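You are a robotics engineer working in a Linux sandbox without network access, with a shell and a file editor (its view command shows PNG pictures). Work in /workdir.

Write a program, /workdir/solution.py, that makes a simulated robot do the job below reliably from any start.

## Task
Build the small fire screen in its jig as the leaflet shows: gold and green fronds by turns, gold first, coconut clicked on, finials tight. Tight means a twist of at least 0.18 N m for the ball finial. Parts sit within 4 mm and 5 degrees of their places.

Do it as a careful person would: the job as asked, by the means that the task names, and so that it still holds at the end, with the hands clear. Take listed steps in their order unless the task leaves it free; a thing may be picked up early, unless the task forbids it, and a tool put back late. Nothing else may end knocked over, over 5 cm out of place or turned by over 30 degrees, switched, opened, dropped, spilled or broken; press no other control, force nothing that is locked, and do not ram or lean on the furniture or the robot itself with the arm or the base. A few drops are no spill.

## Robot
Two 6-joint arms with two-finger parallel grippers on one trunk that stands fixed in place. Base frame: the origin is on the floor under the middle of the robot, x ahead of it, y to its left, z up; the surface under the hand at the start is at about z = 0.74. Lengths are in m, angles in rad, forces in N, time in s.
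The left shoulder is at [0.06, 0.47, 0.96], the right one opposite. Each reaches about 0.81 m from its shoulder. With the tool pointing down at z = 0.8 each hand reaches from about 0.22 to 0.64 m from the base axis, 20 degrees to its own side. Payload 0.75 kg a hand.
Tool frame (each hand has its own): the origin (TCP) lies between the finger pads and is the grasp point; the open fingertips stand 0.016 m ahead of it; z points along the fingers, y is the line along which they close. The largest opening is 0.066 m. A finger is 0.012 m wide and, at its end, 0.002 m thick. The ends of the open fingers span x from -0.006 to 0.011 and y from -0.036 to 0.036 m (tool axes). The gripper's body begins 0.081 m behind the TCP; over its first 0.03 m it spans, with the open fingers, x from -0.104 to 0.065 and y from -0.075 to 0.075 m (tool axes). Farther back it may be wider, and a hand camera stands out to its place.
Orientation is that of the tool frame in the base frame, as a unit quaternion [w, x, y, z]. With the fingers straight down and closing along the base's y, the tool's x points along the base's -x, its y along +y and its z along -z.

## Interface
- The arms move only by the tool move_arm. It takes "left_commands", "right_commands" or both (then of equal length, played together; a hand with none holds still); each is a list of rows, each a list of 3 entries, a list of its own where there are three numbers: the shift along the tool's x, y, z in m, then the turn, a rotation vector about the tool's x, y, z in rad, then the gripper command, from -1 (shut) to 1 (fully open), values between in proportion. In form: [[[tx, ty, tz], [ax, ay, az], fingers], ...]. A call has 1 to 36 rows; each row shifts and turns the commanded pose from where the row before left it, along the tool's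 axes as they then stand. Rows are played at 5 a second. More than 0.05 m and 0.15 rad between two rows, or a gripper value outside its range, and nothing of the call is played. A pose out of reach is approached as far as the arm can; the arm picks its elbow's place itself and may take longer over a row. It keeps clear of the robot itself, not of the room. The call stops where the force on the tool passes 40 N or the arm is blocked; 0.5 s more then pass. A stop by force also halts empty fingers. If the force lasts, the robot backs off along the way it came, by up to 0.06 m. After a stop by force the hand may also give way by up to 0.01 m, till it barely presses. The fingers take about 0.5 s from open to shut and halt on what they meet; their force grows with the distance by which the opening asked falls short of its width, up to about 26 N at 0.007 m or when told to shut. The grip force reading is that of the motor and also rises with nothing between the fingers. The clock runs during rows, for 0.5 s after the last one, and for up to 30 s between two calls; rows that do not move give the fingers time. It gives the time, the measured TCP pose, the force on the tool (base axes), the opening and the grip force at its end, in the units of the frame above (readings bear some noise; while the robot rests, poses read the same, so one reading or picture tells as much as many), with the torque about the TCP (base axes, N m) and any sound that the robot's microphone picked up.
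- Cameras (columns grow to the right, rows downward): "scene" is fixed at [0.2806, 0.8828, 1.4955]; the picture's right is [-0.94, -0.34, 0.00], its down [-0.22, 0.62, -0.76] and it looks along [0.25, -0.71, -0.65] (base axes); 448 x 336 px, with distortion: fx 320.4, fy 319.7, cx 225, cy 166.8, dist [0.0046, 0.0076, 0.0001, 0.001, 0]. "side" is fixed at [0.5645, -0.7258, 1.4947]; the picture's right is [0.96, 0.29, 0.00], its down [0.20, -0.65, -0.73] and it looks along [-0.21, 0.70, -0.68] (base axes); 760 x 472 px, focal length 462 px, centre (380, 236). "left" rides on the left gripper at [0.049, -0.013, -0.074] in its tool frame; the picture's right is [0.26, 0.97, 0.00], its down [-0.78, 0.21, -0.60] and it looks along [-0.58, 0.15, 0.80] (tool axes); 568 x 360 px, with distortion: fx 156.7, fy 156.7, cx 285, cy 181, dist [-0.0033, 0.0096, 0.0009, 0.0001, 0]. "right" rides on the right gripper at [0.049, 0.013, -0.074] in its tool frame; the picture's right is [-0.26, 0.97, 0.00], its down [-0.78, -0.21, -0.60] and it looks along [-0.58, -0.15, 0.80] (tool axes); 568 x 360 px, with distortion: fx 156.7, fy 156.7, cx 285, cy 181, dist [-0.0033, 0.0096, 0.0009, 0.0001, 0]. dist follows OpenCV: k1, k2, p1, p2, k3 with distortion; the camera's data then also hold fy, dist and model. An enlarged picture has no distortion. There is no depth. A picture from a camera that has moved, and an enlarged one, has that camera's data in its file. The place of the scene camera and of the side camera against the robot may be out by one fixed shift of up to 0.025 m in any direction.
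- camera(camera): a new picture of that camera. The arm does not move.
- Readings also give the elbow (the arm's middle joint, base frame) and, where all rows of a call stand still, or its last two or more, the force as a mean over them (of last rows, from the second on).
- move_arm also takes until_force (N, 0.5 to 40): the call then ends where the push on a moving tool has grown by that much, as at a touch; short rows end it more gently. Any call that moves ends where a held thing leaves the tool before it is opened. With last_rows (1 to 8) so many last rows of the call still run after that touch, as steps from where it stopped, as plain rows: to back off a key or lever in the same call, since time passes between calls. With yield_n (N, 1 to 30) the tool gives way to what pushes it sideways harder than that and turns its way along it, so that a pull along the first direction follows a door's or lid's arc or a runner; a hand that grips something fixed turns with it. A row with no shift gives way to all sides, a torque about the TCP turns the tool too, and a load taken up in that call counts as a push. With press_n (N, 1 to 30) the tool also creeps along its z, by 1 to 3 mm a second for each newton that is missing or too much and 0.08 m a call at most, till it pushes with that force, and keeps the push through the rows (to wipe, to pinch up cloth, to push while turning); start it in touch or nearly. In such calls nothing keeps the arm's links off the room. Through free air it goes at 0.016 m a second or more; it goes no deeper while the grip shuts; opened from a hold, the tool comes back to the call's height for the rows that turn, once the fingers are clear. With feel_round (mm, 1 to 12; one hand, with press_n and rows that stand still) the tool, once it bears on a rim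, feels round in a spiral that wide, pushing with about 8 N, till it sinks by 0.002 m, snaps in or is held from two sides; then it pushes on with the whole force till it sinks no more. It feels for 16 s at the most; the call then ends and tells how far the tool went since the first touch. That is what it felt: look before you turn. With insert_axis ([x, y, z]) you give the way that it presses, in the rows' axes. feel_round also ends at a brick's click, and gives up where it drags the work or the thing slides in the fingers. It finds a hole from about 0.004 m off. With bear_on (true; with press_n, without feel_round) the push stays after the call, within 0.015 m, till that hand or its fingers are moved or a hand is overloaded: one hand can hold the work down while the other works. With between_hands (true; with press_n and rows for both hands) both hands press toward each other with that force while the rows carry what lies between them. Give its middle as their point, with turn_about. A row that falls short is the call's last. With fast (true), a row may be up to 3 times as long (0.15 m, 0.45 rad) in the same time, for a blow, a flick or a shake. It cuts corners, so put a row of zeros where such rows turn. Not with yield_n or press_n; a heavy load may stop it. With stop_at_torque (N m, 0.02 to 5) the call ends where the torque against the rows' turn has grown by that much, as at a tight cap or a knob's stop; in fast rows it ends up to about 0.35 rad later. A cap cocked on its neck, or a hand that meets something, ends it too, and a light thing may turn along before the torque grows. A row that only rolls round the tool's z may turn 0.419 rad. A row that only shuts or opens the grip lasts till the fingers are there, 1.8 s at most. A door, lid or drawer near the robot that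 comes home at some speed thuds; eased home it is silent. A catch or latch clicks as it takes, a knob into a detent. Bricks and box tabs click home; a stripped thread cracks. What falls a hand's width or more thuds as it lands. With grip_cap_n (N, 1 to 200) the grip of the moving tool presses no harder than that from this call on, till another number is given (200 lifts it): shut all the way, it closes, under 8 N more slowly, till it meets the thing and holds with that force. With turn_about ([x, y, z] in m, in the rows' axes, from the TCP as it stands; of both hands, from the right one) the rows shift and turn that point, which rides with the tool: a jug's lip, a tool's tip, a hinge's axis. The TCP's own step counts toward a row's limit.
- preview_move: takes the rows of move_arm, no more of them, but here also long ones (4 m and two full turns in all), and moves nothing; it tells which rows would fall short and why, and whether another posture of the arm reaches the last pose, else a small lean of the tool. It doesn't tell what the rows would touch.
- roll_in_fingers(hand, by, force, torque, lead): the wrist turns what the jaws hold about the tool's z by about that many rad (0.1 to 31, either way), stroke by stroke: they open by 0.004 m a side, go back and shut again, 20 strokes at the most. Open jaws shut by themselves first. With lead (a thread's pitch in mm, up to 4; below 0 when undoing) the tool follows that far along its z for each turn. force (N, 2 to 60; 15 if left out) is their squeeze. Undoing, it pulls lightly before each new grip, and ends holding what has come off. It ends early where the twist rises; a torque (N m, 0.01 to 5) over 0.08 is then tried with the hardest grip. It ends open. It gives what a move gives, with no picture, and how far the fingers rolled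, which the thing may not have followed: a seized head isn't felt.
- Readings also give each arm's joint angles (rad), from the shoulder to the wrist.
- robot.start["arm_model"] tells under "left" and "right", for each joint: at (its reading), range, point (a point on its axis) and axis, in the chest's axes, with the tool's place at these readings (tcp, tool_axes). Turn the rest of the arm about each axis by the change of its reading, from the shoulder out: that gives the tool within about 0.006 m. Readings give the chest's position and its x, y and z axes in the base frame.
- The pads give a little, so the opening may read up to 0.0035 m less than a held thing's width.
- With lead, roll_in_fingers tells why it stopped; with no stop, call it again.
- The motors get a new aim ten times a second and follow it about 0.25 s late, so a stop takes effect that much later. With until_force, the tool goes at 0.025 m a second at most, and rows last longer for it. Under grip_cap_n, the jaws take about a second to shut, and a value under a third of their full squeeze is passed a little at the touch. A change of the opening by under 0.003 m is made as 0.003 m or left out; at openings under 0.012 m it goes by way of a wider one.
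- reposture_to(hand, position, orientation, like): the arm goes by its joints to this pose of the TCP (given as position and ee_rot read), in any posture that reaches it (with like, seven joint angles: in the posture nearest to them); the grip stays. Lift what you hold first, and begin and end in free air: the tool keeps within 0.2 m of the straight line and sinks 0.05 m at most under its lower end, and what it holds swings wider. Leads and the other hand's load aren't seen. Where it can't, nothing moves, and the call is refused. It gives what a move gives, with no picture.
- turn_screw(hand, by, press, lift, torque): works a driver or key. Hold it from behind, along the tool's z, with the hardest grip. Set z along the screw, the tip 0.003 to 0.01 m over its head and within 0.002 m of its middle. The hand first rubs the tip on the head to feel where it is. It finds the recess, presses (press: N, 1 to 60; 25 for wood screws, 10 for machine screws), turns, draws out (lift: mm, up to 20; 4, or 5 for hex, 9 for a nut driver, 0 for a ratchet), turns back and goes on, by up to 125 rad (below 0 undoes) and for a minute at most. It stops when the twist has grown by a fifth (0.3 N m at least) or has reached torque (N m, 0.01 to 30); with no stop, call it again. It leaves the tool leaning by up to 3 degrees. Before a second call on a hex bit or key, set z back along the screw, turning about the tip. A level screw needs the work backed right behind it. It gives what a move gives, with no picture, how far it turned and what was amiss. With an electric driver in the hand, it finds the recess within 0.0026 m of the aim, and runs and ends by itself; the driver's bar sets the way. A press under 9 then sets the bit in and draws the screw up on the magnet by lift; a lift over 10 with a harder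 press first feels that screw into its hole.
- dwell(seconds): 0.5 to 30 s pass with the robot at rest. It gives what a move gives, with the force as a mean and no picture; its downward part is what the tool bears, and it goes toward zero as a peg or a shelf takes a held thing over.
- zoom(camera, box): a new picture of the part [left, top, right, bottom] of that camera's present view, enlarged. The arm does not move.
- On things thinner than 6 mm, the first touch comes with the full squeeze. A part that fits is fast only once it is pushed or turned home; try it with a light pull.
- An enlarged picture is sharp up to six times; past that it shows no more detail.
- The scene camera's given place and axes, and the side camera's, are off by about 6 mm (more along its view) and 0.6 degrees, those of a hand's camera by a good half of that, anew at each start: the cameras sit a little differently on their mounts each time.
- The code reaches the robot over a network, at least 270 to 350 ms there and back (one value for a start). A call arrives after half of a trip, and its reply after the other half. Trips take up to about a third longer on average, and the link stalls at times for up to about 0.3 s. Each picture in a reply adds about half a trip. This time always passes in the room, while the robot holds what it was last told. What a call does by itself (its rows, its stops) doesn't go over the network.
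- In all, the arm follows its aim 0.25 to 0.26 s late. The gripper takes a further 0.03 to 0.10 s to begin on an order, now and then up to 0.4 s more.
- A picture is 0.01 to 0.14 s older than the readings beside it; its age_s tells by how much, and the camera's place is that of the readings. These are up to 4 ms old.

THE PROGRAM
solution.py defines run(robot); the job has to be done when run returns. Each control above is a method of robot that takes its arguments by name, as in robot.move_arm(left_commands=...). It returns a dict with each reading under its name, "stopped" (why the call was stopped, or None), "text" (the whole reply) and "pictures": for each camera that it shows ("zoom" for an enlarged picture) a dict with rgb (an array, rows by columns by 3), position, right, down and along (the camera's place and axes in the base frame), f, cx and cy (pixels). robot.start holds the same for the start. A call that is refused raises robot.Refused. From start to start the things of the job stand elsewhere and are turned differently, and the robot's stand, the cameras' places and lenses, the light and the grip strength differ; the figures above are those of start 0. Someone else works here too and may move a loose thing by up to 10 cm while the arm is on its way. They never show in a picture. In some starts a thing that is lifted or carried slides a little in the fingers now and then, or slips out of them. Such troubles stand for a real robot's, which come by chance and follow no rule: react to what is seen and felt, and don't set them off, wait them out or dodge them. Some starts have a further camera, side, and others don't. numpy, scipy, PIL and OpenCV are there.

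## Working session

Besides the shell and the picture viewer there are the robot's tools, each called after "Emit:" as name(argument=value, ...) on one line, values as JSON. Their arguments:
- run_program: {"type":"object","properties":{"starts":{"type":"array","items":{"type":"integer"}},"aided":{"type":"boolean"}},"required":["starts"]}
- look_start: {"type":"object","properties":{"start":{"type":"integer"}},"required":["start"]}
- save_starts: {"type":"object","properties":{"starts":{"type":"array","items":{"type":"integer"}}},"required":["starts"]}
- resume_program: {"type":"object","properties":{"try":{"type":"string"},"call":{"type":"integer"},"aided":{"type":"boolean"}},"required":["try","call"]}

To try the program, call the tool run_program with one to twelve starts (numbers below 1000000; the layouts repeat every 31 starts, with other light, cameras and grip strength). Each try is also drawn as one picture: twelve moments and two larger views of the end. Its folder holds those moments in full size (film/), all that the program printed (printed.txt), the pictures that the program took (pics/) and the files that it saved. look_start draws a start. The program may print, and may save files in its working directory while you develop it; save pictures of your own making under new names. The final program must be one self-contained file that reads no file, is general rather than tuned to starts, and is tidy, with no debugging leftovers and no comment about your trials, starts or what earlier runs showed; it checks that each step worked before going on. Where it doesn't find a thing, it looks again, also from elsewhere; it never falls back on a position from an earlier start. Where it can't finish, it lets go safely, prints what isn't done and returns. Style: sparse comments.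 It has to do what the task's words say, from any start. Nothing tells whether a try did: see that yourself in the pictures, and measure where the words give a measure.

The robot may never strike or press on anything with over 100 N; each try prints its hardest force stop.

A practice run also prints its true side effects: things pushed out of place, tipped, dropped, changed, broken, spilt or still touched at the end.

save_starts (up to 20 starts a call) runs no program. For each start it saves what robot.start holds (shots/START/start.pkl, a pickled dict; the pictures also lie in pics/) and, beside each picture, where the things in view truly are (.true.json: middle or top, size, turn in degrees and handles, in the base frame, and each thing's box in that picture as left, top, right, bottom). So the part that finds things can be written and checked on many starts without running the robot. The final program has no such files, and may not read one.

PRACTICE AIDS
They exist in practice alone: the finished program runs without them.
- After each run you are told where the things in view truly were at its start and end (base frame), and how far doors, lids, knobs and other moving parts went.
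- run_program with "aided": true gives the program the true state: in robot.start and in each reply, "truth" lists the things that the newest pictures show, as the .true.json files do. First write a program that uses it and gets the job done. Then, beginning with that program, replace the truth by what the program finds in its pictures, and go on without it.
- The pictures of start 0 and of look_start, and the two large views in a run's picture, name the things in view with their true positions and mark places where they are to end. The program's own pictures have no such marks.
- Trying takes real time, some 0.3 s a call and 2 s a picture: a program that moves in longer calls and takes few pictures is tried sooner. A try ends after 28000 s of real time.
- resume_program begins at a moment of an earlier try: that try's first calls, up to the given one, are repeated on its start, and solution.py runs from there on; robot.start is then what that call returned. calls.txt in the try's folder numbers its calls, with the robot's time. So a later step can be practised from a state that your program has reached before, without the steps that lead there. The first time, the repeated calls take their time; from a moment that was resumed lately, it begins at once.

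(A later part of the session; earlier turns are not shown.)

```bash
cd /workdir; cat src/k_fitting.py
```

```text
# ---------------------------------------------------------------- fitting

HOVER = 3 * MM
SNUG, TIGHT = 0.12, 0.2  # N m
LEANS = np.arange(-4, 10.1, 0.25) * DEG


class Fitting:
    """Slides the part that an arm holds into its seat."""

    def __init__(self, job, seat, leg):
        self.job, self.motion, self.seat, self.arm, self.part = job, job.motion, seat, leg.arm, leg.arm.held
        self.hosts, self.bend = [host.part for host in seat.hosts], np.sign(leg.q_to[4])
        self.spin = pose(rz(yaw_of(inv(seat.pose()) @ leg.target)))

    @property
    def height(self):
        return self.seat.misfit(self.part.pose)[0]

    def tool_for(self, M):
        """The tool pose that gives the part this pose, leaning no more than reach and an overloaded shoulder demand."""
        arm, height = self.arm, self.seat.misfit(M)[0]
        lead = self.part.lead(arm.grip, -4.5 * DEG * np.clip((self.seat.depth - height) / 0.012, 0, 1))
        T = pose(ry(-LEANS) @ M[:3, :3], M[:3, 3]) @ self.spin @ lead @ inv(self.part.local)
        q = arm.solve(T, self.bend)
        reserve = 1.5 * DEG * arm.overloaded(q[LEANS == 0]) * np.clip(height / self.seat.depth, 0, 1)
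        rise = arm.overloaded(arm.q) * np.maximum(arm.q[1] - q[:, 1], 0)
        k = np.argmin(np.abs(LEANS - reserve) + 3 * rise + 3 * np.maximum(0.02 - leeway(q), 0))
        if LEANS[k]: note('    lean', round(LEANS[k] / DEG, 2), arm.overloaded(q[k]), q[k])  #dev
        return T[k]

    def tool_at(self, height):
        return self.tool_for(self.seat.pose(height))

    def look(self, slack, count=2, around=()):
        self.job.require(self.part, slack, count, self.hosts, around)

    def seated(self, within=None):
        note('  misfit', np.array(self.seat.misfit(self.part.pose)) / (MM, MM, DEG), miss(self.part.pose, self.seat.pose() @ self.spin))  #dev
        return self.seat.fits(self.part.pose, within)

    def partway(self):
        """Whether a part that has stalled is far enough in to be let go and gripped anew."""
        return self.seated(max(self.seat.depth / 2, self.seat.depth - 0.014))

    def run(self, begun):
        seat = self.seat
        seat.visits = seat.visits + 1 if begun else 1
        if not np.all(np.less(seat.misfit(self.part.pose), (seat.depth + 0.03, 0.02, 20 * DEG))):
            self.arrive()
        for attempt in range(3):
            if attempt or not begun:
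                self.hover()
            if self.enter() or self.partway():
                return self.finish()
            for height in np.arange(self.height, seat.depth + HOVER, 7 * MM):
                self.motion.glide(self.arm, [self.tool_at(height + 7 * MM)], 0.005, push=3)
        raise Trouble(f'the {self.part.name} does not go in')

    def arrive(self):
        seat, moves = self.seat, self.seat.approach()
        self.motion.travel(self.arm, self.tool_for(moves[-1] @ seat.pose()), self.bend)
        for stretch in [moves[2:-1], moves[:2]] if len(moves) > 1 else [moves[:0]]:
            self.look((1.5, 1), 3, [seat.pose() @ self.spin])
            if len(stretch):
                self.motion.glide(self.arm, [self.tool_for(move @ seat.pose()) for move in stretch[::-1]])
                self.arm.settle(0.35)

    def hover(self):
        arm, seat = self.arm, self.seat
        self.motion.glide(arm, [self.tool_at(seat.depth + k * HOVER) for k in (2, 1)])
        arm.settle(0.5)
        self.look((0.5, 0.3), 2, [seat.pose(seat.depth - 0.01) @ self.spin])
        self.motion.home_in(arm, lambda: self.tool_at(seat.depth + HOVER), self.part.local[:3, 3])

    def shake(self, force):
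        keyed, M = len(self.seat.spins) == len(self.hosts) == 1, self.seat.pose(self.height - MM)
        shakes = [pose(rz(3 * DEG * np.sin(1.5 * a) * keyed), 1.5 * MM * rz(a) @ EX) for a in np.linspace(0, 4 * np.pi, 13)]
        self.motion.glide(self.arm, M @ np.array(shakes + [np.eye(4)]) @ inv(M) @ self.tool_for(M), 0.005, push=-force)

    def lower(self, level, slack):
        """Lowers the part to this height, shaking it where it stalls; true if it is then seen within slack of it."""
        arm, depth, stalls = self.arm, self.seat.depth, 0
        for _ in range(14):
            before = self.height
            sunk = max(depth - before, 0)
            if stalls:
                self.shake(2 + 3 * stalls)
            else:
                T = self.tool_at(max(depth - 1.5 * sunk - 5 * MM, level))
                self.motion.glide(arm, [T], 0.005, push=-3 * (sunk > 2 * MM and level < 0.01))
            note('  level', stalls, round(self.height * 1e3, 1))  #dev
            stalls = stalls + 1 if before - self.height < min(3 * MM, 0.5 * (before - level)) else 0
            if self.height < level + MM + 2 * MM * stalls or stalls > 1:
                self.motion.glide(arm, [self.tool_at(self.height)])
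                self.look((1.5, 1))
                if self.seated(level + slack + 0.7 * MM * stalls):
                    return True
                if stalls > 2 or self.height < level:
                    break
        return False

    def enter(self):
        return self.lower(0, (1.5 + 2 * self.part.cocks) * MM)

    def release(self):
        self.part.attach(self.hosts[0], doubt(1, 0.7))
        self.arm.held, self.part.sunk, self.part.wobble = None, self.seat.depth, doubt(0.3, 0.15)

    def finish(self):
        self.release()
        self.job.let_go(self.arm, self.part)
        self.look((1 + 2 * self.part.cocks, 0.7))
        if not self.seated():
            raise Trouble(f'the {self.part.name} does not sit in its place')


class Clicking(Fitting):
    """Presses the coconut on, no harder than it takes to snap."""

    def partway(self):
        return False

    def enter(self):
        self.motion.heard = ''
        if self.lower(2 * MM, 1.5 * MM):
            for force in (10, 14, 18, 22, 26):
                if not self.snapped():
                    self.motion.glide(self.arm, [self.tool_at(self.height - 0.5 * MM)] * 2, push=-force)
            self.motion.glide(self.arm, [self.tool_at(self.height)])
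        return self.snapped()

    def snapped(self):
        return 'snap' in self.motion.heard or 'click' in self.motion.heard


def panel_lean(job):
    """Measures how far the panel's top edge lies behind the line between the uprights."""
    panel, top = job.seat('panel').part or job.loose('panel')[0], job.seat('plain rail')
    starts = [turn_about(a * DEG * EY, panel.local[:3, 3]) for a in (0, 1.5, -1.5, 3.2, -3.2)]
    job.require(panel, (0.7, 0.7), 3, [host.part for host in top.hosts], (), starts)
    lean = apply(inv(top.pose()) @ panel.pose, 0.2 * EZ)[0]
    note('  panel lean', round(lean * 1e3, 1))  #dev
    return lean


class Standing(Fitting):
    """Stands the panel against the near wall of its channel, where it leans least."""

    def tool_at(self, height):
        bias = np.interp(self.seat.depth - height, (0.004, 0.014), (0, -3.5 * MM))
        return self.tool_for(shift(bias) @ self.seat.pose(height))

    def enter(self):
        if self.height < 4 * MM:
            self.motion.glide(self.arm, [self.tool_at(5 * MM)], 0.003, push=2)
        return super().enter()

    def finish(self):
        self.release()
        self.job.let_go(self.arm, self.part)
        if abs(panel_lean(self.job)) > 6 * MM + self.job.planner.daring or not self.seated():
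            self.job.dare_more()
            raise Trouble('the panel does not stand straight')


class Capping(Fitting):
    """Lowers the top rail, swerving so that its channel catches the leaning panel."""
    lean = 0.0

    def partway(self):
        return False

    def tool_at(self, height):
        swerve = self.lean * np.interp(height, (0.003, 0.009), (0, 1))
        aside = np.clip(swerve, -3.5 * MM, 3.5 * MM)
        roll = np.clip((aside - swerve) / 0.014, -9 * DEG, 9 * DEG)
        return self.tool_for(self.seat.pose(height) @ shift(aside) @ turn_about(roll * EY, 3 * MM * EZ))

    def enter(self):
        lean, self.lean = panel_lean(self.job), 0.0
        if abs(lean) > 9.5 * MM:
            self.job.seat('panel').part = None
            raise Trouble('the panel leans too far for the top rail')
        if not self.lower(0.019, 3 * MM):
            return False
        self.lean = lean
        self.motion.glide(self.arm, [self.tool_at(0.018)], 0.003)
        down = self.lower(0.007, 3 * MM) and self.lower(0, 1.5 * MM)
        self.lean = 0.0
        return down and abs(panel_lean(self.job)) < 5 * MM


class Screwing(Fitting):
    """Sets a finial on its thread and turns it stroke by stroke, the hand circling about the upright's axis."""

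    def arc(self, T):
        """The turns about the seat's axis that the hand can make from this pose, in clockwise order."""
        arm, M, angles = self.arm, self.seat.pose(), np.arange(120, -121, -6) * DEG
        poses = M @ pose(rz(angles)) @ inv(M) @ T
        q, solids = arm.solve(poses, self.bend), self.job.planner.solids(self.part)
        clear = hand_gap(solids, poses[:, None], np.full(len(q), opening_for(arm.grip.width)), 0.01)
        clear = np.minimum(clear, gap(solids, *arm_balls(*arm.links(q)[:2]), 0.01))
        free = leeway(arm.solve(np.array([poses, shift(z=0.02) @ poses, poses @ shift(z=-BACK_OFF)]), self.bend)).min(0)
        good = (free > 0.05) & (clear > 4 * MM) & (np.abs(np.gradient(q, axis=0)).max(1) < 0.4) | (angles == 0)
        stretch = np.cumsum(~good)
        return angles[good & (stretch == stretch[angles == 0])]

    def circle(self, angles, height):
        return self.seat.pose(height) @ pose(rz(angles)) @ self.grasp

    def hover(self):
        self.grasp = self.spin @ inv(self.part.local)
        angles = self.arc(self.circle(0, 0))
        self.motion.glide(self.arm, self.circle(angles[angles >= 0][::-1], self.seat.depth + 3 * HOVER))
        self.spin = pose(rz(angles[0])) @ self.spin
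        super().hover()

    def enter(self):
        if self.height > self.seat.depth + MM:
            self.motion.glide(self.arm, [self.tool_at(self.seat.depth - 4 * MM)], 0.005)
            self.shake(3)
            self.look((1.5, 1))
        return self.seated(self.seat.depth + MM)

    def stroke(self, angles, **options):
        """Turns the finial through these angles and goes back with open fingers; gives the twist, or None after a stop."""
        arm, motion = self.arm, self.motion
        if not arm.held:
            motion.home_in(arm, lambda: self.circle(angles[0], self.height))
            motion.set_fingers(arm, 0)
        try:
            reply = motion.glide(arm, self.circle(angles, self.height), push=-4, **options)
            note('stroke', len(angles) * 6 - 6, options, round(arm.width * 1e3, 1), reply[arm.name + '_gripper_force'], reply[arm.name + '_wrist_torque'][2], bool(reply['stopped']))  #dev
        finally:
            if arm.held:
                self.release()
            motion.set_fingers(arm, opening_for(arm.grip.width))
        poses = self.circle(self.angles, self.height)
        motion.glide(arm, poses[norm(rotvec(inv(poses) @ arm.tool.pose)).argmin()::-1])
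        arm.settle(0.35)
        return None if reply['stopped'] else reply[arm.name + '_wrist_torque'][2]

    def tighten(self):
        """Long strokes run the finial down. A stop makes the wrist spring back, so short strokes without one end the work."""
        idle, hard, short = [0.09], [], 0
        self.stroke(self.angles[self.angles <= 0], stop_at_torque=TIGHT)
        for k in range(int(45 * np.pi / max(np.ptp(self.angles), 1))):
            if k % 6 == 0:
                self.look((1, 1.5))
                if not self.seated(self.seat.depth + 2 * MM):
                    break
            twist = self.stroke(self.angles[:7]) if short else self.stroke(self.angles, stop_at_torque=SNUG + 0.03)
            excess = np.inf if twist is None else twist - np.median(idle)
            if excess < SNUG:
                idle, short = idle + [twist], max(short - 1, 0)
                continue
            hard, short = hard + [excess] * (short > 0), 2
            if twist and (np.sum(np.greater(hard, TIGHT)) > 1 or len(hard) > 7):
                return True
        return False

    def finish(self):
        self.grasp = self.spin @ inv(self.part.local)
        self.angles = self.arc(self.circle(0, 0))
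        tight = self.tighten()
        self.job.let_go(self.arm, self.part)
        self.look((1, 1.5))
        if not (tight and self.seated(4.5 * MM)):
            raise Trouble('the finial is not screwed down tight')


FITTINGS = {'coconut': Clicking, 'panel': Standing, 'plain rail': Capping, 'finial': Screwing}
```

```bash
cd /workdir; cat src/f_scene.py
```

```text
# ---------------------------------------------------------------- the scene

WORKSPACE = np.array([(0.15, -0.85), (0.9, 0.9)])
TAKEN = MESH + 1
AROUND = range(0, 360, 20)


def colour_votes():
    """How much a pixel's label speaks for a material; the second half is for pixels that a known thing accounts for."""
    votes = 2 * np.eye(TAKEN) - 1
    votes[:, OTHER], votes[OTHER], votes[MESH] = -0.3, 0, -0.1
    for a, b, vote in [(COPPER, BRONZE, 0.9), (BRASS, GOLD, 0.6), (BRASS, WOOD, -0.6), (DARK, ROBOT, 0.5),
                       (DARK, STEEL, 0.5), (STEEL, ROBOT, 0.5), (MESH, BRASS, 1), (WHITE, DARK, 0), (WHITE, STEEL, 0.7)]:
        votes[a, b] = votes[b, a] = vote
    return np.hstack([votes, np.minimum(votes, -0.1)]).astype(np.float32)


VOTES = colour_votes()
SHOWN_AS = (((VOTES[:, :TAKEN] > 0) | (np.arange(TAKEN) == WHITE)[:, None]) @ 2 ** np.arange(TAKEN)).astype(np.uint16)


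class Body(Frame):
    """A thing in the room; fixtures stand flat on the table and face the robot."""

    def __init__(self, belief, name, shape):
        super().__init__(belief, None, belief.add(np.eye(4), 0), shape=shape)
        self.name, self.found, self.wobble = name, False, doubt((0, 0, 0.02), (0.1, 0.1, 0))
        self.dots, self.stands = shape.surface(60)[0], False

    @property
    def known(self):
        return self.found and getattr(self.parent, 'known', True)

    @property
    def middle(self):
        return apply(self.pose, self.shape.middle)

    def resting_poses(self, rng, count):
        return pose(rz(rng.uniform(-0.7, 0.7, count)), TABLE_Z * EZ)

    def looseness(self):
        """Deviations of a first guess at the pose, in degrees and mm along the base axes."""
        return np.array([0, 0, 2.5]), np.array([6, 6, 0])


class Part(Body):
    """A loose thing, with the places where it may be held."""

    def __init__(self, belief, name, shape, weight=0, holds=(), stands=False):
        super().__init__(belief, name, shape)
        self.stands, self.cocks, self.sunk, self.shunned, self.last_rest = stands, 'frond' in name, 0.0, [], None
        self.laying_cost = {'foot': 2, 'trunk': 2, 'finial': 2, 'coconut': 2, 'upright': 12, 'plain rail': 30}.get(name, np.inf)
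        X = shape.middle + shape.half * np.random.default_rng(0).uniform(-1, 1, (8000, 3))
        self.weight, self.holds, self.balance = weight, holds, X[shape.distance(X, MM) < 0.3 * MM].mean(0)

    @cached_property
    def cover(self):
        return Cover(self.shape, lambda X: 9 * MM if self.shape.half[2] > 0.1 < self.shape.half[0] else 3 * MM)

    @cached_property
    def grasps(self):
        """Tool poses in the part's frame: all ways of coming at each hold."""
        tables = []
        for frame, width, azimuths, depths, cost in self.holds:
            pitches = pose(ry(np.arange(0, 360, 12 if azimuths is AROUND else 6 if len(azimuths) > 2 else 3) * DEG))
            for depth in depths:
                G = (frame @ pose(rz(np.array(azimuths) * DEG)))[:, None] @ pitches @ shift(-3 * MM, 0, -depth * MM)
                G = G.reshape(-1, 4, 4)
                same = np.ones(len(G))
                tables.append(Rows(pose=G, width=same * width * MM, point=np.outer(same, frame[:3, 3]),
                                   cost=same * (cost + 0.04 * abs(depth - depths[0]))))
        return Rows.join(tables)

    def lead(self, grip, angle):
        """A tilt that lets the hub of a frond held by its blade run ahead upward, so that it does not lock on its post."""
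        lever = grip.point * (1, 1, 0)
        return turn_about(self.cocks * (norm(lever) > 0.015) * angle * cross(EZ, unit(lever)), 4 * MM * EZ)

    def resting_poses(self, rng, count):
        faces = ConvexHull(self.shape.corners - self.balance).equations
        down = faces[:, :3]
        down = down[(-faces[:, 3:] * down @ down.T + faces[:, 3]).max(1) < 0.1 * MM]
        down = down[rng.integers(len(down), size=count)]
        R = rz(rng.uniform(-np.pi, np.pi, count)) @ ry(np.arctan2(norm(down[:, :2]), -down[:, 2]))
        R = R @ rz(-np.arctan2(down[:, 1], down[:, 0]))
        height = TABLE_Z + rng.choice([0, 0, 9, 18], count) * MM - (R[:, 2] @ self.shape.corners.T).min(1)
        return pose(R, height[:, None] * EZ)

    def rests_well(self, M):
        return M[:, 2, 2] > 0.99 if self.stands else np.abs(M[:, 2, 2]) < 0.7

    def looseness(self):
        return np.array([4, 4, 5]), np.array([3, 3, 3])


class Clues:
    """The colour labels of a view, marked where known things hide or account for them."""

    def __init__(self, view, solids):
        self.view, self.C, self.stride = view, view.frame.pose, 3
        grid = np.moveaxis(np.indices(view.labels[::3, ::3].shape)[::-1], 0, -1) * 3 + 1.0
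        self.rays = view.rays(grid) @ self.C[:3, :3].T
        self.depth, self.labels = np.full(grid.shape[:2], np.inf), view.labels.copy()
        self.add(solids)

    def add(self, solids):
        depth, material, _ = (v.reshape(self.depth.shape) for v in first_hits(solids, self.C[:3, 3], self.rays.reshape(-1, 3)))
        self.depth = np.minimum(self.depth, depth)
        alike = SHOWN_AS[material]
        for axis in (0, 1):
            alike = alike.repeat(3, axis)
            alike = alike | np.roll(alike, 2, axis) | np.roll(alike, -2, axis)
        rows, columns = self.labels.shape
        taken = (alike[:rows, :columns] >> self.view.labels) & 1 > 0
        self.labels[taken] = self.view.labels[taken] + TAKEN

    def votes(self, X, materials, table):
        local = apply(inv(self.C).astype(np.float32), X)
        uv = self.view.project(local)
        u, v = np.clip(uv + 0.5, 0, self.view.size - 1).astype(int).T
        shown = self.view.inside(uv) & (norm(local) < self.depth[v // 3, u // 3] + 8 * MM)
        return table[materials, self.labels[v, u]] * shown

    def sightings(self, material, heights, rng):
        """Points at these heights that random free pixels of this colour may show."""
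        v, u = np.nonzero((VOTES[material] > 0.55)[self.labels])
        if len(u) == 0:
            return np.zeros((len(heights), 3))
        i = rng.integers(len(u), size=len(heights))
        rays = self.view.rays(np.stack([u[i], v[i]], -1)) @ self.C[:3, :3].T
        return self.C[:3, 3] + rays * (heights[:, None] - self.C[2, 3]) / np.minimum(rays[:, 2:], -1e-3)


def in_workspace(X):
    return ((X[..., :2] > WORKSPACE[0]) & (X[..., :2] < WORKSPACE[1])).all(-1)


def as_solids(frames):
    return [(f.shape, f.pose, -0.15 * MM if isinstance(f, Body) else 1.2 * MM) for f in frames]


def table_pixels(view):
    C, uv = view.frame.pose, np.indices(view.size // 5).reshape(2, -1).T * 5
    rays = view.rays(uv) @ C[:3, :3].T
    X = C[:3, 3] + rays * (TABLE_Z - C[2, 3]) / np.minimum(rays[:, 2:], -1e-3)
    free = np.isinf(first_hits(as_solids(view.robot), C[:3, 3], rays)[0])
    u, v = uv[free & (np.abs(X[:, :2] - (0.5, 0)) < (0.2, 0.55)).all(1)].T
    return view.rgb[v, u]


class Scene:
    def __init__(self):
        self.belief, self.bodies, self.rng = Belief(), [], np.random.default_rng(0)
        self.ground = Frame(self.belief, None, offset=np.eye(4))

    def known(self):
        return [b for b in self.bodies if b.known]

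    def family(self, body):
        return [body] + [k for b in self.bodies if b.parent is body and b.found for k in self.family(b)]

    def edges(self, view, bodies, most=150):
        """For each body in view, its visible edge points and its twist against the camera per error."""
        solids = [(b.shape, b.pose, -0.15 * MM) for b in bodies]
        solids += as_solids([f for f in self.known() + view.robot if f not in bodies])
        p, camera = visible_points(view, view.frame.pose, solids, range(len(bodies)), 4, most), view.frame.rates()
        return [(b, p[p.solid == k], b.rates() - camera) for k, b in enumerate(bodies) if np.sum(p.solid == k) > 2]

    def fit(self, views, bodies, tries=24, shrink=1.0):
        """Aligns the bodies' edges with the pictures; tells the share of each outline that was found, and its length."""
        belief, start, modes = self.belief, self.belief.values, None
        widest, matches = np.inf, {b: (0.0, 0.0) for b in bodies}
        while widest > 6:
            seen = [(view, *e) for view in views for e in self.edges(view, bodies)]
            if not seen:
                belief.values = start
                return matches
            if modes is None:
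                modes = belief.modes(np.concatenate([rates for *_, rates in seen]))
                z = np.zeros(modes.shape[1])
            widest = 0
            for view, _, p, rates in seen:
                p.J = p.rate @ (rates @ modes)
                reach = 2.5 * shrink * np.percentile(norm(p.J), 80)
                p.offset, p.score, p.noise = edge_candidates(view, p, np.hypot(reach, 3 + 2 * np.median(p.noise)))
                widest = max(widest, reach)
            p = Rows.join([p for _, _, p, _ in seen])
            data = p.J, p.offset + (p.J @ z)[:, None], p.score, p.weight, p.noise
            if shrink == 1:
                z = search(*data, self.rng, tries)
            z, H, like = climb(*data, z[None], [min(0.04, 0.25 * shrink) * k * norm(p.J) for k in (2, 1, 0.5, 0)])
            belief.nudge(start, modes @ z)
            shrink /= 4
        belief.P += modes @ (np.linalg.inv(H) - np.eye(len(z))) @ modes.T
        for k, body in enumerate(bodies):
            rim = (p.solid == k) & p.rim
            if rim.any():
                matches[body] = np.average(like[rim] > 0.1, weights=p.span[rim]), p.span[rim].sum()
        self.last = seen, like  #dev
        return matches

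    def guesses(self, body, clues, count=3):
        """The poses of a body, with what rides on it, that best agree with the colours seen."""
        rng, home = self.rng, inv(body.pose)
        samples = [(k, *k.shape.surface(80 if k is body else 80 // len(self.family(body)))) for k in self.family(body)]
        points = np.concatenate([apply(home @ k.pose, X) for k, X, _ in samples])
        materials = np.concatenate([m for *_, m in samples])
        table = np.where(VOTES[materials].max(0) > 0.8, np.maximum(VOTES, 0), VOTES)

        def merit(M):
            X, m = apply(M, points).reshape(-1, 3).astype(np.float32), np.tile(materials, len(M))
            return sum(c.votes(X, m, table) for c in clues).reshape(len(M), -1).mean(1) - 9 * ~in_workspace(M[:, :3, 3])

        M = body.resting_poses(rng, 3000).repeat(8, 0)
        pick, source = rng.integers(len(points), size=len(M)), rng.integers(len(clues), size=len(M))
        X = (M[:, :3, :3] @ points[pick, :, None])[..., 0] + M[:, :3, 3]
        spots = X.copy()
        for k, material in itertools.product(range(len(clues)), set(materials)):
            i = (source == k) & (materials[pick] == material)
            spots[i] = clues[k].sightings(material, X[i, 2], rng)
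        M[:, :2, 3] += (spots - X)[:, :2]
        chance = np.maximum(sum(c.votes(spots, materials[pick], table) for c in clues) * in_workspace(spots), 0.01) ** 3
        M = M[rng.choice(len(M), 1500, replace=False, p=chance / chance.sum())]
        score, (turn, move) = merit(M), body.looseness()
        for keep, step in zip(np.geomspace(60, 8, 14).astype(int), np.geomspace(2, 0.25, 14)):
            best = np.argsort(-score)[:keep]
            M, score, n = M[best], score[best], 240 // keep
            middle = apply(M, body.shape.middle[None])
            R = Rotation.from_rotvec(rng.normal(size=(keep * n, 3)) * turn * DEG * step).as_matrix().reshape(keep, n, 3, 3)
            trial = pose(R, middle + rng.normal(size=(keep, n, 3)) * move * MM * step) @ pose(p=-middle) @ M[:, None]
            s = merit(trial.reshape(-1, 4, 4)).reshape(keep, n)
            better = s.max(1) > score
            M[better], score[better] = trial[np.arange(keep), s.argmax(1)][better], s.max(1)[better]
            X = apply(M, points[::8])
            twins = norm(X[:, None] - X).mean(-1) < 0.15 * body.shape.reach
            score[(twins & (score > score[:, None])).any(1)] = -np.inf
        self.scores = [(round(float(score[i]), 1), (M[i, :3, 3] * 1e3).astype(int).tolist()) for i in np.argsort(-score)[:count]]  #dev
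        return [(M[i], score[i]) for i in np.argsort(-score)[:count] if score[i] > max(0, 0.6 * score.max())]

    def try_pose(self, body, M, views):
        """Fits a body from a guess; returns how well it matches and the belief that would follow."""
        state, (turn, move) = self.belief.state(), body.looseness()
        covariance = doubt(turn, move, pose(M[:3, :3].T, body.shape.middle))
        body.put(self.ground, M, covariance)
        share, length = overall(self.fit(views, self.family(body), 40))
        if not self.known():
            self.belief.retract(body.slot, M, covariance)
        outcome = self.belief.state()
        self.belief.restore(state)
        return share, length, outcome

    def find(self, body, clues, least, shortest, hunches=()):
        poses = [M for M, _ in self.guesses(body, clues, 2)] + list(hunches)
        trials = [self.try_pose(body, M, [c.view for c in clues]) for M in poses]
        share, length, outcome = max(trials, key=lambda t: (t[0] - 0.4) * t[1], default=(0, 0, None))
        note('find', body.name, [np.round(t[:2], 2) for t in trials], self.scores)  #dev
        body.found = share > least and length > shortest
        if body.found:
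            self.belief.restore(outcome)
            for c in clues:
                c.add(as_solids(self.family(body)))

    def register(self, views, landmarks):
        """Calibrates arms and cameras on the landmarks, view by view; returns the views that agree."""
        agreed = []
        for view in views + views:
            if view in agreed:
                continue
            if self.known():
                state = self.belief.state()
                share, length = overall(self.fit([view], self.known(), 60))
                note('register', view.camera, round(share, 2), round(length))  #dev
                if share < 0.55 or length < 250:
                    self.belief.restore(state)
                    continue
            agreed = agreed + [view] if self.known() else [view]
            for body in landmarks:
                if not body.found:
                    self.find(body, self.clues(agreed), 0.65, 500)
        return agreed

    def clues(self, views):
        return [Clues(view, as_solids(self.known() + view.robot)) for view in views]


def overall(matches):
    share, length = np.array(list(matches.values())).T
    return share @ length / (length.sum() + 1e-9), length.sum()
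```

```bash
cd /workdir; cat src/j_sight.py src/i_motion.py
```

```text
# ---------------------------------------------------------------- looking

class Sight:
    """Takes pictures and keeps the scene in step with them."""

    def __init__(self, robot, scene, motion):
        self.robot, self.scene, self.motion, self.arms = robot, scene, motion, motion.arms
        self.lenses, self.hands, self.doubted = {}, {arm.name: arm for arm in self.arms}, set()
        for name, picture in robot.start['pictures'].items():
            slot = None if name in self.hands else scene.belief.add(camera_pose(picture), doubt(0.6, 14))
            self.lenses[name] = View(picture, name, Frame(scene.belief, None, slot), [])

    def frame(self, camera):
        return self.hands[camera].camera if camera in self.hands else self.lenses[camera].frame

    def robot_solids(self):
        return [solid for arm in self.arms for solid in arm.solids]

    def picture(self, camera, X=None):
        """A picture, enlarged to frame the points X if they are given."""
        lens, frame = self.lenses[camera], self.frame(camera)
        uv = np.array([(0, 0), lens.size]) if X is None else np.clip(lens.project(apply(inv(frame.pose), X)), 0, lens.size)
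        half = np.clip((np.ptp(uv, axis=0) / lens.size).max() / 2, 1 / 12, 1 / 2) * lens.size
        middle = np.clip((uv.min(0) + uv.max(0)) / 2, half, lens.size - half)
        reply = self.robot.zoom(camera=camera, box=[int(round(v)) for v in (*(middle - half), *(middle + half))])
        view = View(reply['pictures']['zoom'], camera, frame, self.robot_solids())
        view.cast = lens.cast
        for arm in self.arms:
            arm.pictured = True
        return view

    def visible(self, camera, body):
        """The share of a body that nothing else hides from a camera."""
        lens, C, X = self.lenses[camera], self.frame(camera).pose, apply(body.pose, body.dots)
        others = as_solids([b for b in self.scene.known() if b is not body] + self.robot_solids())
        clear = first_hits(others, C[:3, 3], unit(X - C[:3, 3]))[0] > norm(X - C[:3, 3])
        return np.mean(clear & lens.inside(lens.project(apply(inv(C), X))))

    def best_cameras(self, body):
        """The cameras that see a body, each next one adding the most to those before it."""
        gains, known, order = {}, 0.03 * np.eye(3), []
        for camera, lens in self.lenses.items():
            share, line = self.visible(camera, body), body.middle - self.frame(camera).pose[:3, 3]
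            if share > 0.15:
                gains[camera] = share ** 2 * (np.eye(3) - np.outer(unit(line), unit(line))) / (1 + 400 * norm(line) / lens.f)
        while gains:
            order.append(max(gains, key=lambda c: np.linalg.det(known + gains[c])))
            known = known + gains.pop(order[-1])
        return order

    def close_ups(self, cameras, X, margin):
        X = (X[:, None] + margin * np.concatenate([np.eye(3), -np.eye(3)])).reshape(-1, 3)
        return [self.picture(camera, X) for camera in cameras]

    def check(self, part, slack, count=2, hosts=(), around=(), starts=(np.eye(4),)):
        """Measures a part anew, which may have shifted by slack (degrees, mm); false if it is not seen there."""
        scene, bodies, cameras, views = self.scene, [part], self.best_cameras(part), []
        X = np.concatenate([apply(M, part.dots) for M in (part.pose, *around)])
        if isinstance(part.parent, Body):
            hosts = [*hosts, part.parent]
        elif not hosts:
            fixtures = [b for b in scene.known() if not isinstance(b, Part)]
            hosts = sorted(fixtures, key=lambda b: norm(b.middle - part.middle))[:2]
        for host in hosts:
            while isinstance(host, Body) and host not in bodies:
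                host.loosen(host.wobble)
                bodies, host = bodies + [host], host.parent
        bodies += [f for arm in self.arms for f in arm.fingers if norm(arm.tool.pose[:3, 3] - part.middle) < 0.2]
        state, trials, arm = scene.belief.state(), [], next((arm for arm in self.arms if arm.held is part), None)

        def attempt(start, *widths):
            scene.belief.restore(state)
            scene.belief.values[part.slot] = start @ part.local
            for k in widths:
                part.loosen(k ** 2 * doubt(*slack, shift(*part.balance)))
                matches = scene.fit(views, bodies, 24 * k)
            show(scene, views, part, matches, state)  #dev
            share, length = matches[part]
            trials.append((share * (length > 80), scene.belief.state(), matches))
            return trials[-1][0] > 0.7

        views += self.close_ups(cameras[:count], X, 0.015)
        if not max(attempt(start, 1) for start in starts):
            views += self.close_ups(cameras[count:], X, 0.03)
            trials.clear()
            pivots = [turn_about(a * DEG * EY, 8 * MM * EZ) for a in ((0, 15, -15, 35, -35, 60, -60) if arm else (0,))]
            any(attempt(*start) for start in [(np.eye(4), 1)] + [(pivot, 4, 1) for pivot in pivots])
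        share, outcome, matches = max(trials, key=lambda trial: trial[0])
        scene.belief.restore(outcome if share > 0.55 else state)
        self.cast_doubt({b: m for b, m in matches.items() if b is not part})
        return share > 0.55

    def cast_doubt(self, matches):
        self.doubted |= {b for b, (share, length) in matches.items()
                         if isinstance(b, Body) and b.name not in ('jig', 'easel') and share < 0.42 and length > 300}

    def inspect(self, parts):
        """Looks over the whole of what is built."""
        X = np.concatenate([apply(part.pose, part.dots) for part in parts])
        for part in parts:
            part.loosen(9 * part.wobble)
        matches = self.scene.fit(self.close_ups(self.lenses, X, 0.02), [self.scene.jig, *parts])
        note('inspect', [round(float(m[0]), 2) for m in matches.values()])  #dev
        self.cast_doubt(matches)

    def tour(self):
        """Pictures of the whole table from the hands' lookouts and the fixed cameras."""
        views = []
        for poses in zip(*[lookouts(arm.side) for arm in self.arms]):
            self.motion.sweep([arm.solve(T, 1) for arm, T in zip(self.arms, poses)])
            views += [self.picture(camera) for camera in self.hands]
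        return views + [self.picture(camera) for camera in self.lenses if camera not in self.hands]

    def search(self, body, clues):
        """Looks closely at the places where the clues suggest that a loose thing lies."""
        scene, body.found = self.scene, False
        for M, _ in scene.guesses(body, clues):
            body.put(scene.ground, M, 0)
            views = self.close_ups(self.best_cameras(body)[:3], body.middle[None], body.shape.reach + 0.03)
            if views:
                scene.find(body, scene.clues(views), 0.65, 150, [shift(*body.middle[:2], TABLE_Z) if body.stands else M])
            if body.found:
                for c in clues:
                    c.add(as_solids([body]))
                return

    def areas(self, spots, radius):
        """Enlarged pictures of these stretches of the table, from each camera that faces them."""
        return [view for spot in spots for camera, lens in self.lenses.items()
                if lens.inside(lens.project(apply(inv(self.frame(camera).pose), spot)))
                for view in self.close_ups([camera], spot + radius * np.array([EX, EY, -EX, -EY]), 0.03)]

    def relocate(self, rack):
        """Finds a rack that may have been shifted."""
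        state, rack.found = self.scene.belief.state(), False
        self.search(rack, self.scene.clues(self.areas([np.append(rack.middle[:2], TABLE_Z)], 0.26)))
        if not rack.found:
            self.scene.belief.restore(state)
        rack.found = True

    def hunt(self, part, last):
        """Seeks a lost part near its last place, then all over the table, then from other sides."""
        scene = self.scene
        table = apply(scene.jig.pose, [(x, y, 0) for x in (-0.17, 0.07) for y in (-0.5, -0.25, 0, 0.25, 0.5)])
        part.found = False
        for stage in range(0 if in_workspace(last) else 1, 4):
            for arm in self.arms:
                if stage < 2 or arm.held:
                    self.motion.park(arm)
                else:
                    self.motion.travel(arm, lookouts(arm.side)[stage - 2])
            self.search(part, scene.clues(self.areas(table if stage else [last], max(0.14, part.shape.reach + 0.05))))
            if part.found:
                return
        raise Trouble(f'the {part.name} cannot be found')

    def survey(self):
        """Calibrates cameras and arms, and finds everything on the table."""
        scene = self.scene
        self.motion.sweep([arm.q - (0, 0.25, 0, 0, 0, 0) for arm in self.arms], 1)
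        views = self.tour()
        for camera, lens in self.lenses.items():
            own = [view for view in views if view.camera == camera]
            lens.cast = colour_cast(np.concatenate([table_pixels(view) for view in own]))
            for view in own:
                view.cast = lens.cast
            for view in own[:3] if camera in self.hands else ():
                scene.fit([view], [f for f in view.robot if f.parent is view.frame.parent and f.shape in FINGERS])
        fixtures = [b for b in scene.bodies if not isinstance(b, Part)]
        scene.register(views, fixtures[:2])
        clues = scene.clues(views)
        for body in fixtures:
            if not body.found:
                scene.find(body, clues, 0.35 if body.name == 'easel' else 0.55, 500)
        state = scene.belief.state()
        matches = scene.fit(views, scene.known(), shrink=0.1)
        scene.belief.restore(state)
        note('survey', {b.name: round(float(m[0]), 2) for b, m in matches.items()})  #dev
        for body, (share, _) in matches.items():
            body.found = share > 0.3
        for part in scene.bodies:
            if isinstance(part, Part) and not part.known:
                self.search(part, clues)
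# ---------------------------------------------------------------- moving

def aim(place, heading, pitch, roll=0):
    return pose(rz(heading * DEG) @ ry(np.pi - pitch * DEG) @ rz(roll * DEG), place)


def lookouts(side):
    """Tool poses from which a hand's camera covers its half of the table; the last one is where it rests."""
    return [aim((0.30, 0.20 * side, 1.15), -20 * side, 20), aim((0.50, 0.30 * side, 1.15), -20 * side, 20, 140 * side),
            aim((0.46, 0.56 * side, 1.12), -60 * side, 25), aim((0.36, 0.55 * side, 1.15), 0, 15),
            aim((0.24, 0.36 * side, 1.10), -45 * side, 45)]


def apart(A, B):
    """Distance and angle between two poses."""
    D = inv(A) @ B
    return norm(D[:3, 3]), norm(rotvec(D))


class Motion:
    def __init__(self, robot, planner):
        self.robot, self.planner, self.arms, self.heard = robot, planner, planner.arms, ''

    def call(self, control, **arguments):
        try:
            reply = control(**arguments)
        except self.robot.Refused as refusal:
            raise Trouble(f'a move was refused: {refusal}')
        for arm in self.arms:
            arm.read(reply)
            if arm.held and arm.width < max(1.5 * MM, arm.grip.width - 0.018):
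                arm.held.attach(self.planner.scene.ground, 0)
                arm.held.found, arm.held, reply['stopped'] = False, None, f'the {arm.held.name} slipped out'
        self.heard += reply['text']
        return reply

    def play(self, paths, opening=None, **options):
        """Plays joint paths of one or both arms; the fingers go to the opening halfway through."""
        count = max(map(len, paths.values()))
        for first in range(0, count, 36):
            steps = range(first, min(first + 36, count))
            rows = {arm.name + '_commands': arm.rows([path[min(k, len(path) - 1)] for k in steps],
                                                     [arm.opening if opening is None or k < count // 2 else opening for k in steps])
                    for arm, path in paths.items()}
            reply = self.call(self.robot.move_arm, **rows, **options)
            if reply['stopped']:
                for arm in paths:
                    arm.push = np.zeros(6)
                    arm.settle(1)
                if options and 'torque' in reply['stopped']:
                    break
                raise Trouble(f'a move was stopped: {reply["stopped"]}')
        track(paths, reply)  #dev
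        return reply

    def sweep(self, goals, trust=0.5):
        """Takes both arms straight to these joint angles, high above the table."""
        self.play({arm: paced([arm.q, q], 0.04) for arm, q in zip(self.arms, goals)})
        for arm in self.arms:
            arm.settle(trust)

    def travel(self, arm, T, bend=1, opening=None):
        goal, path = arm.solve(T, np.sign(bend)), []
        if leeway(goal) < -0.02:
            raise Trouble(f'the {arm.name} arm does not reach')
        corners = self.planner.route(arm, goal, max(arm.width, opening or 0))
        for a, b in zip(corners, corners[1:]):
            if a[4] * b[4] > 0:
                path += paced([a, b], 0.03 if arm.held else 0.04)
                continue
            if path:
                self.play({arm: path})
            M, path = arm_links(b)[2], [b]
            self.call(self.robot.reposture_to, hand=arm.name, position=(M[:3, 3] + arm.shoulder).tolist(),
                      orientation=np.roll(Rotation.from_matrix(M[:3, :3]).as_quat(), 1).tolist(),
                      like=np.insert(b * arm.signs, 2, 0).tolist())
            arm.settle(1)
        self.play({arm: path}, opening)
        note('travel', arm.name, len(corners), len(path), miss(arm.tool.pose, T), arm.q)  #dev
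        arm.settle(0.35)

    def line(self, arm, poses, pace):
        steps, last = [], arm.tool.pose
        for T in poses:
            distance, angle = apart(last, T)
            count = int(max(distance / pace, angle / min(0.11, 10 * pace))) + 1
            steps += [blend(last, T, (k + 1) / count) for k in range(count)]
            last = T
        path = arm.solve(np.array(steps))
        if leeway(path).min() < -0.06 or np.abs(np.diff([arm.q, *path], axis=0)).max() > 0.8:
            raise Trouble(f'the {arm.name} arm cannot follow a straight line')
        return [*path, path[-1]]

    def glide(self, arm, poses, pace=0.012, push=0.0, **options):
        """Moves the tool along straight lines through these poses, pushing upward by so many newtons."""
        path = self.line(arm, poses, pace)
        arm.push[5] = push
        reply = self.play({arm: path}, **options)
        arm.push[5] = 0
        note('  glide', push, miss(arm.tool.pose, poses[-1]), np.array(reply[arm.name + '_wrist_force']), np.array(reply[arm.name + '_wrist_torque']), sounds(reply))  #dev
        return reply

    def home_in(self, arm, goal, point=np.zeros(3)):
        """Brings a point that rides on the free tool close to where it is with the tool at goal()."""
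        for _ in range(3):
            T = goal()
            if norm(apply(arm.tool.pose, point) - apply(T, point)) < 1.8 * MM and apart(arm.tool.pose, T)[1] < 1.5 * DEG:
                return
            self.glide(arm, [T])
            arm.settle(0.5)

    def set_fingers(self, arm, opening, force=FULL_GRIP):
        row, arm.opening = [[0, 0, 0], [0, 0, 0], float(2 * min(opening, WIDE_OPEN) / WIDE_OPEN - 1)], opening
        return self.call(self.robot.move_arm, grip_cap_n=force, **{arm.name + '_commands': [row, row]})

    def park(self, *arms):
        for arm in arms:
            T = lookouts(arm.side)[-1]
            if np.abs(arm.q - arm.solve(T, 1)).max() > 0.15:
                self.travel(arm, T, opening=None if arm.held else WIDE_OPEN)
```

```bash
cd /workdir; cat src/b_models.py; cat dev/ed.py; cat dev/kin; cat dev/p4.py
```

```text
def jig_shape():
    side = prism(STEEL, 0, (50.0, 76.1), [(4.0, 10), (11.3, 10), (10.8, 28.7), (9.1, 30.6), (4.4, 24.7)])
    end = prism(STEEL, 1, np.array([-1, 1]) * 11.2, [(76, 10), (85.1, 10), (85.1, 28.8), (81.0, 28.6), (75.5, 15.7)])
    bolt = rod(STEEL, 5.4, 10, 13.8, weight=1 / 2).at(74.1, 120.0)
    corner = [s.at(y=160) for s in mirrored(1, side) + [end]] + [bolt]
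    return [slab(DARK, 89.8, 189.8, 0, 9.1), slab(WHITE, 10.9, 49.7, 9, 10.2).at(-74.0),
            *mirrored(0, *mirrored(1, *corner))]


def rail_rack_shape():
    posts = [rod(WOOD, 10.9, 18, 35, weight=1 / 2), rod(WOOD, 5.3, 35, 67.4, weight=1 / 2)]
    return [slab(WOOD, 62.6, 179.2, 0, 18), rod(WOOD, 9.0, 18, 34, weight=1 / 2).at(3, -88),
            *mirrored(0, *mirrored(1, *[s.at(45, 160) for s in posts]))]


def frond_posts():
    return [s.at(x) for x, top in FROND_POSTS
            for s in (rod(WOOD, 9.0, 18, top), square(WOOD, (7 / 2, top), (7 / 2, top + 12.7)))]


def gold_rack_shape():
    return [box(WOOD, -192.5, 126.7, -19.2, 119.1, 0, 18), slab(WOOD, 11.4, 11.3, 18, 39.9).at(-168.1, 30.1),
            *frond_posts()]


def green_rack_shape():
    return [box(WOOD, -122.5, 126.6, -119.1, 19.3, 0, 18), *frond_posts()]


def foot_rack_shape():
    cleats = mirrored(1, slab(WOOD, 12.6, 3.3, 18, 31.7, weight=1 / 2).at(63.0, 8.2))
    cleats = mirrored(1, *[s.at(y=27.5) for s in mirrored(0, *cleats)])
    return [box(WOOD, -249.6, 54.5, -51.9, 51.8, 0, 18), *[s.at(-160.0) for s in cleats],
            *[rod(WOOD, 5, 18, 38, weight=0).at(x, y) for x, y in UPRIGHT_PEGS]]


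def panel_rack_shape():
    cheeks = mirrored(1, box(WOOD, 70.5, 109.8, 3.4, 15.3, 18, 54.6, weight=1 / 2))
    return [slab(WOOD, 154.7, 44.3, 0, 18), *mirrored(0, *cheeks)]


def easel_shape():
    sheet = box(WHITE, 0, 2, -210, 210, 0, 297, weight=0.4).at(z=3, R=ry(30.5 * DEG))
    apron = [box(TABLE, -30, 0, -212, 212, -1, 0, 0), *mirrored(1, box(TABLE, -30, 150, 212, 290, -1, 0, 0))]
    return [sheet, *apron]


def room_shape():
    table, stand = box(TABLE, 150, 1500, -1500, 1500, 500, 740), box(ROBOT, -500, 200, -800, 800, 500, 840)
    return [table, stand, box(OTHER, 940, 1500, -1500, 1500, 500, 2000), box(ROBOT, -500, 110, -90, 90, 500, 2000)]


def rail_body():
    h = 24.2
    eye = lathe(COPPER, (7.5, 0), (12.5, 0), (12.5, h), (7.5, h)).at(y=160)
    return [*mirrored(1, eye), rod(COPPER, 10.9, -152, 152).at(z=h / 2, R=rx(90 * DEG))]


def channel(root, flare, lip):
    side = 5.7
    outline = [(3, root), (side, root), (side, lip), (5.6, lip), (3, flare)]
    return mirrored(0, prism(BRASS, 1, (-140, 140), outline))


def socketed_rail_shape():
    top = 28.8
    socket = [rod(COPPER, 12.4, -1.6, top), square(COPPER, (27 / 4, top), (27 / 4, top + 1 / 50)), box(COPPER, 10, 34, -5.9, 5.6, 6.9, 16.9)]
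    return [*rail_body(), *channel(21, 37.9, 43.1), *[s.at(-42.1, -88.0) for s in socket]]


def plain_rail_shape():
    return [*rail_body(), *channel(3, -6, -11)]


def foot_shape():
    def arc(half, rise, t):
        angle = 2 * np.arctan(rise / half)
        r = half / np.sin(angle)
        return r * np.sin(t * angle), rise - r + r * np.cos(t * angle)
    h, r, rings = 3.8, 6.4, []
    for t in np.linspace(-1, 1, 13):
        (x0, z0), (x1, z1) = arc(64.0, 24.4, t), arc(75.4, 33.5, t)
        rings.append([(x0, -h, z0), (x0, h, z0), (x1, h, z1 + 5.2), (x1, -h, z1 + 5.3)])
    return [Loft(rings, BRONZE), rod(BRONZE, 11.9, 33.7, 42.7), lathe(BRASS, (r, 43), (r, 91.0), (4.9, 94))]


def trunk_shape():
    lean, top, tenon, spindle = 29.9, 97.8, 5.1, 3.6
    s = spline([(0, 0, 0, 11.3), (0, 1.3, 20, 11.1), (0, 7.6, 40, 10.6), (0, 16.6, 60, 10.2), (0, 27.2, 80, 9.7), (0, lean, top, 10.4)], 9)
    turns = bends(s[:, :3])
    turns[[0, -1]] = np.eye(3)
    head = [square(BRASS, (spindle, 99), (spindle, 162.2)), lathe(BRASS, (4.0, 162), (1.6, 170.0), (1.0, 170.4))]
    return [tube(COPPER, s[:, :3], turns, s[:, 3]), square(BRASS, (3.9, -26.5), (tenon, -24.5), (tenon, 1)), *[p.at(y=lean) for p in head]]


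def frond_shape(kind, side):
    s = spline(FROND_RIBS[kind], 9)
    path, turns = s[:, :3], bends(s[:, :3])
    blade = [np.array([(0, w, 0), (-1 / 2, 0, 0), (0, -w, 0), (1 / 2, 0, 0)]) @ R.T + p for p, R, w in zip(path, turns, s[:, 3])]
    colour, stalk = GOLD if side > 0 else GREEN, np.array([(0, 8, 4), path[0]])
    r = 10.4
    lofts = [rod(colour, r, 0, 8), square(colour, (15 / 4, 8), (15 / 4, 8 + 1 / 50)), tube(colour, stalk, bends(stalk), [2.4] * 2, 8),
             Loft(blade, colour, 2 / 5), tube(OTHER, path, turns, [1] * 8, 8)]
    return [s.at(R=np.diag([1, side, 1])) for s in lofts]


def upright_shape():
    r, thread = 6.7, 4.2
    return [rod(COPPER, 10.8, 0, 201.4), lathe(BRASS, (r, 203), (r, 220.7), (3.9, 226.7)),
            lathe(BRASS, (thread, 224), (thread, 234), (3, 235))]


def finial_shape():
    r, z = 13.3, 27.6
    ball = [(r * np.sin(a), z - r * np.cos(a)) for a in np.arange(30, 180, 16) * DEG]
    return [rod(BRASS, 10.1, 0, 13.0), lathe(BRASS, (9.0, 10), (7.0, 17), weight=0), lathe(BRASS, *ball)]


def coconut_shape():
    return [rod(BRONZE, 9.3, 0, 7.1),
            lathe(BRONZE, (9.1, 7), (10.7, 11), (11.0, 15), (10.5, 19), (7.5, 23), (5.1, 26.0))]


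def panel_shape():
    w, h, t, bar = 146, 202, 2.4, 7.2
    return [slab(BRASS, w, t, 0, bar), slab(BRASS, w, t, h - bar, h), slab(MESH, w - 2, 1, 2, h - 2, weight=0),
            *mirrored(0, box(BRASS, w - bar, w, -t, t, 0, h))]


FROND_POSTS = [(102.0, 107.7), (34.0, 72.6), (-34.0, 37.5), (-102.0, 37.5)]
FROND_RIBS = [
    [(-3.5, 19.1, 0.9, 8.5), (-7.7, 34.9, -10.5, 15.9), (-10.9, 46.8, -32.3, 13.2), (-11.7, 52.1, -53.8, 8.5), (-12.7, 50.7, -78.2, 2.0)],
    [(4.0, 21.1, 3.8, 5.2), (6.6, 33.8, 5.6, 14.0), (8.8, 63.7, -1.3, 14.4), (8.8, 90.1, -19.5, 9.1), (7.6, 107.2, -42.6, 1.9)],
    [(-3.5, 20.1, 5.3, 7.5), (-7.4, 41.6, 16.1, 14.4), (-10.7, 64.4, 25.9, 12.3), (-12.1, 88.5, 26.8, 8.7), (-12.0, 112.6, 14.1, 1.8)],
    [(4.0, 20.0, 9.3, 6.2), (8.5, 33.9, 30.5, 13.5), (9.5, 46.2, 52.7, 11.0), (9.3, 57.8, 66.4, 7.1), (8.4, 74.6, 76.6, 1.8)]]
UPRIGHT_PEGS = [(-25, 27.5), (25, -27.5)]


def finger_shape():
    def level(z, x0, x1, y0, y1):
        inner = (15.5 - z) * 92 / 1000
        return [(x0, inner, z), (x1, inner, z), (x1, y1, z), (x0, y0, z)]
    knuckle = level(-36, -18.9, 19.4, 23.5, 22.6)
    return [Loft([level(15.3, -1.4, 8.7, 1.1, 1.0), knuckle], ROBOT),
            Loft([knuckle, level(-43, -24, 26, 27, 27), level(-51, -29, 29, 28, 28), level(-60, -28, 24, 28, 28)], ROBOT, 0),
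            box(ROBOT, -22, 20, 5, 29, -75, -58, 0)]


def palm_shape():
    return [box(ROBOT, -21, 21, -76, 76, -104, -73, 0), box(ROBOT, -40, 31, -26, 26, -135, -85, 0),
            box(ROBOT, -112, -62, -25, 25, -140, -95, 0), box(ROBOT, -62, -40, -13, 13, -135, -112, 0),
            box(ROBOT, 30, 66, -26, 26, -96, -71, 0), rod(ROBOT, 38, -225, -135, n=8, weight=0)]
def sub(f,*pairs):
    f='/workdir/src/'+f+'.py' if '/' not in f else f; s=open(f).read()
    for a,b in zip(pairs[::2],pairs[1::2]):
        if isinstance(a,tuple):
            i=s.index(a[0]); j=s.index(a[1],i+1) if a[1] else len(s); s=s[:i]+b+s[j:]
        else:
            assert a in s,('missing',a); s=s.replace(a,b)
    open(f,'w').write(s)
#!/bin/bash
cd /workdir/dev; python p5.py ${A:-31 32 33 34 35 36} "$@" > /tmp/o1 2>&1 & python p5.py ${B:-37 38 39 40 41 42} "$@" >/tmp/o2 2>&1; wait; cat /tmp/o1 /tmp/o2 | tail -30
"why is a plan dear: p4.py world seat-index"
from p5 import *
import lib
def prep(n,k):
    J=getworld(n); S=J.scene
    for seat in [s for s in J.seats[:k] if not s.part]:
        part=[b for b in S.bodies if b.name==seat.name and b not in[s.part for s in J.seats]][0]
        h=seat.hosts[0].part; part.put(h,inv(h.pose)@seat.pose(),doubt(.1,.1)); part.found=True; seat.part=part
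    return J
def report(J,st,label,names,top=3):
    P=J.planner; G=st.grips
    for k in (0,1):
        tot=np.where(G.arm==k,st.cost.min(1)+G.cost,np.inf); n0=np.isfinite(tot).sum(); g=np.argsort(tot)[:min(n0,1500)]
        if n0>1500: g=np.random.permutation(np.flatnonzero(np.isfinite(tot)))[:1500]
        if not n0: print(label,'LR'[k],'unreachable'); continue
        g,i=st.best(g); st.checked[g[0],i[0]]=False; st.check(g,i); c=st.cost[g,i]+G.cost[g]; o=np.argsort(c)[:top]
        print(label,'LR'[k],'reach',n0,'ok',np.isfinite(c).sum(),'/',len(g),end=' ')
        for j in o:
            if np.isfinite(c[j]): T=st.poses[i[j]]@G.pose[g[j]]; print(f'| {c[j]:.1f} at',np.round(G.point[g[j]]*1e3).astype(int),'z',T[:3,2],f'lee {leeway(st.q[g[j],i[j]]):.2f}',end=' ')
        if np.isfinite(c).sum()<5:
            T=st.sweep(st.poses[i]@G.pose[g])[:300]; print({nm:int((hand_gap([s],T,opening_for(G.width[g][:300]),.004)<=0).sum()) for s,nm in zip(st.solids,names) if (hand_gap([s],T,opening_for(G.width[g][:300]),.004)<=0).any()},end='')
        print()
if __name__=='__main__':
  for a in sys.argv[1:]:
    n,k=a.split(':'); k=int(k); J=prep(n,k); seat=J.seats[k]; P=J.planner
    for part in [b for b in J.scene.bodies if b.name==seat.name and b not in[s.part for s in J.seats]]:
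        print('==',n,part.name,'mid',np.round(apply(inv(J.scene.jig.pose),part.middle)*1e3),'y',part.pose[:3,1],'z',part.pose[:3,2]); G=P.grips(part); sol=P.solids(part); names=[b.name for b in J.scene.known() if b is not part]+['room']
        w=P.way_out(part,sol); report(J,Station(P,part,G,part.pose[None],w,sol),f'src{np.round(w[-1,:3,3]*1e3)}',names,2)
    report(J,Station(P,part,G,seat.targets(),seat.way(),sol),'goal',names,2)
```

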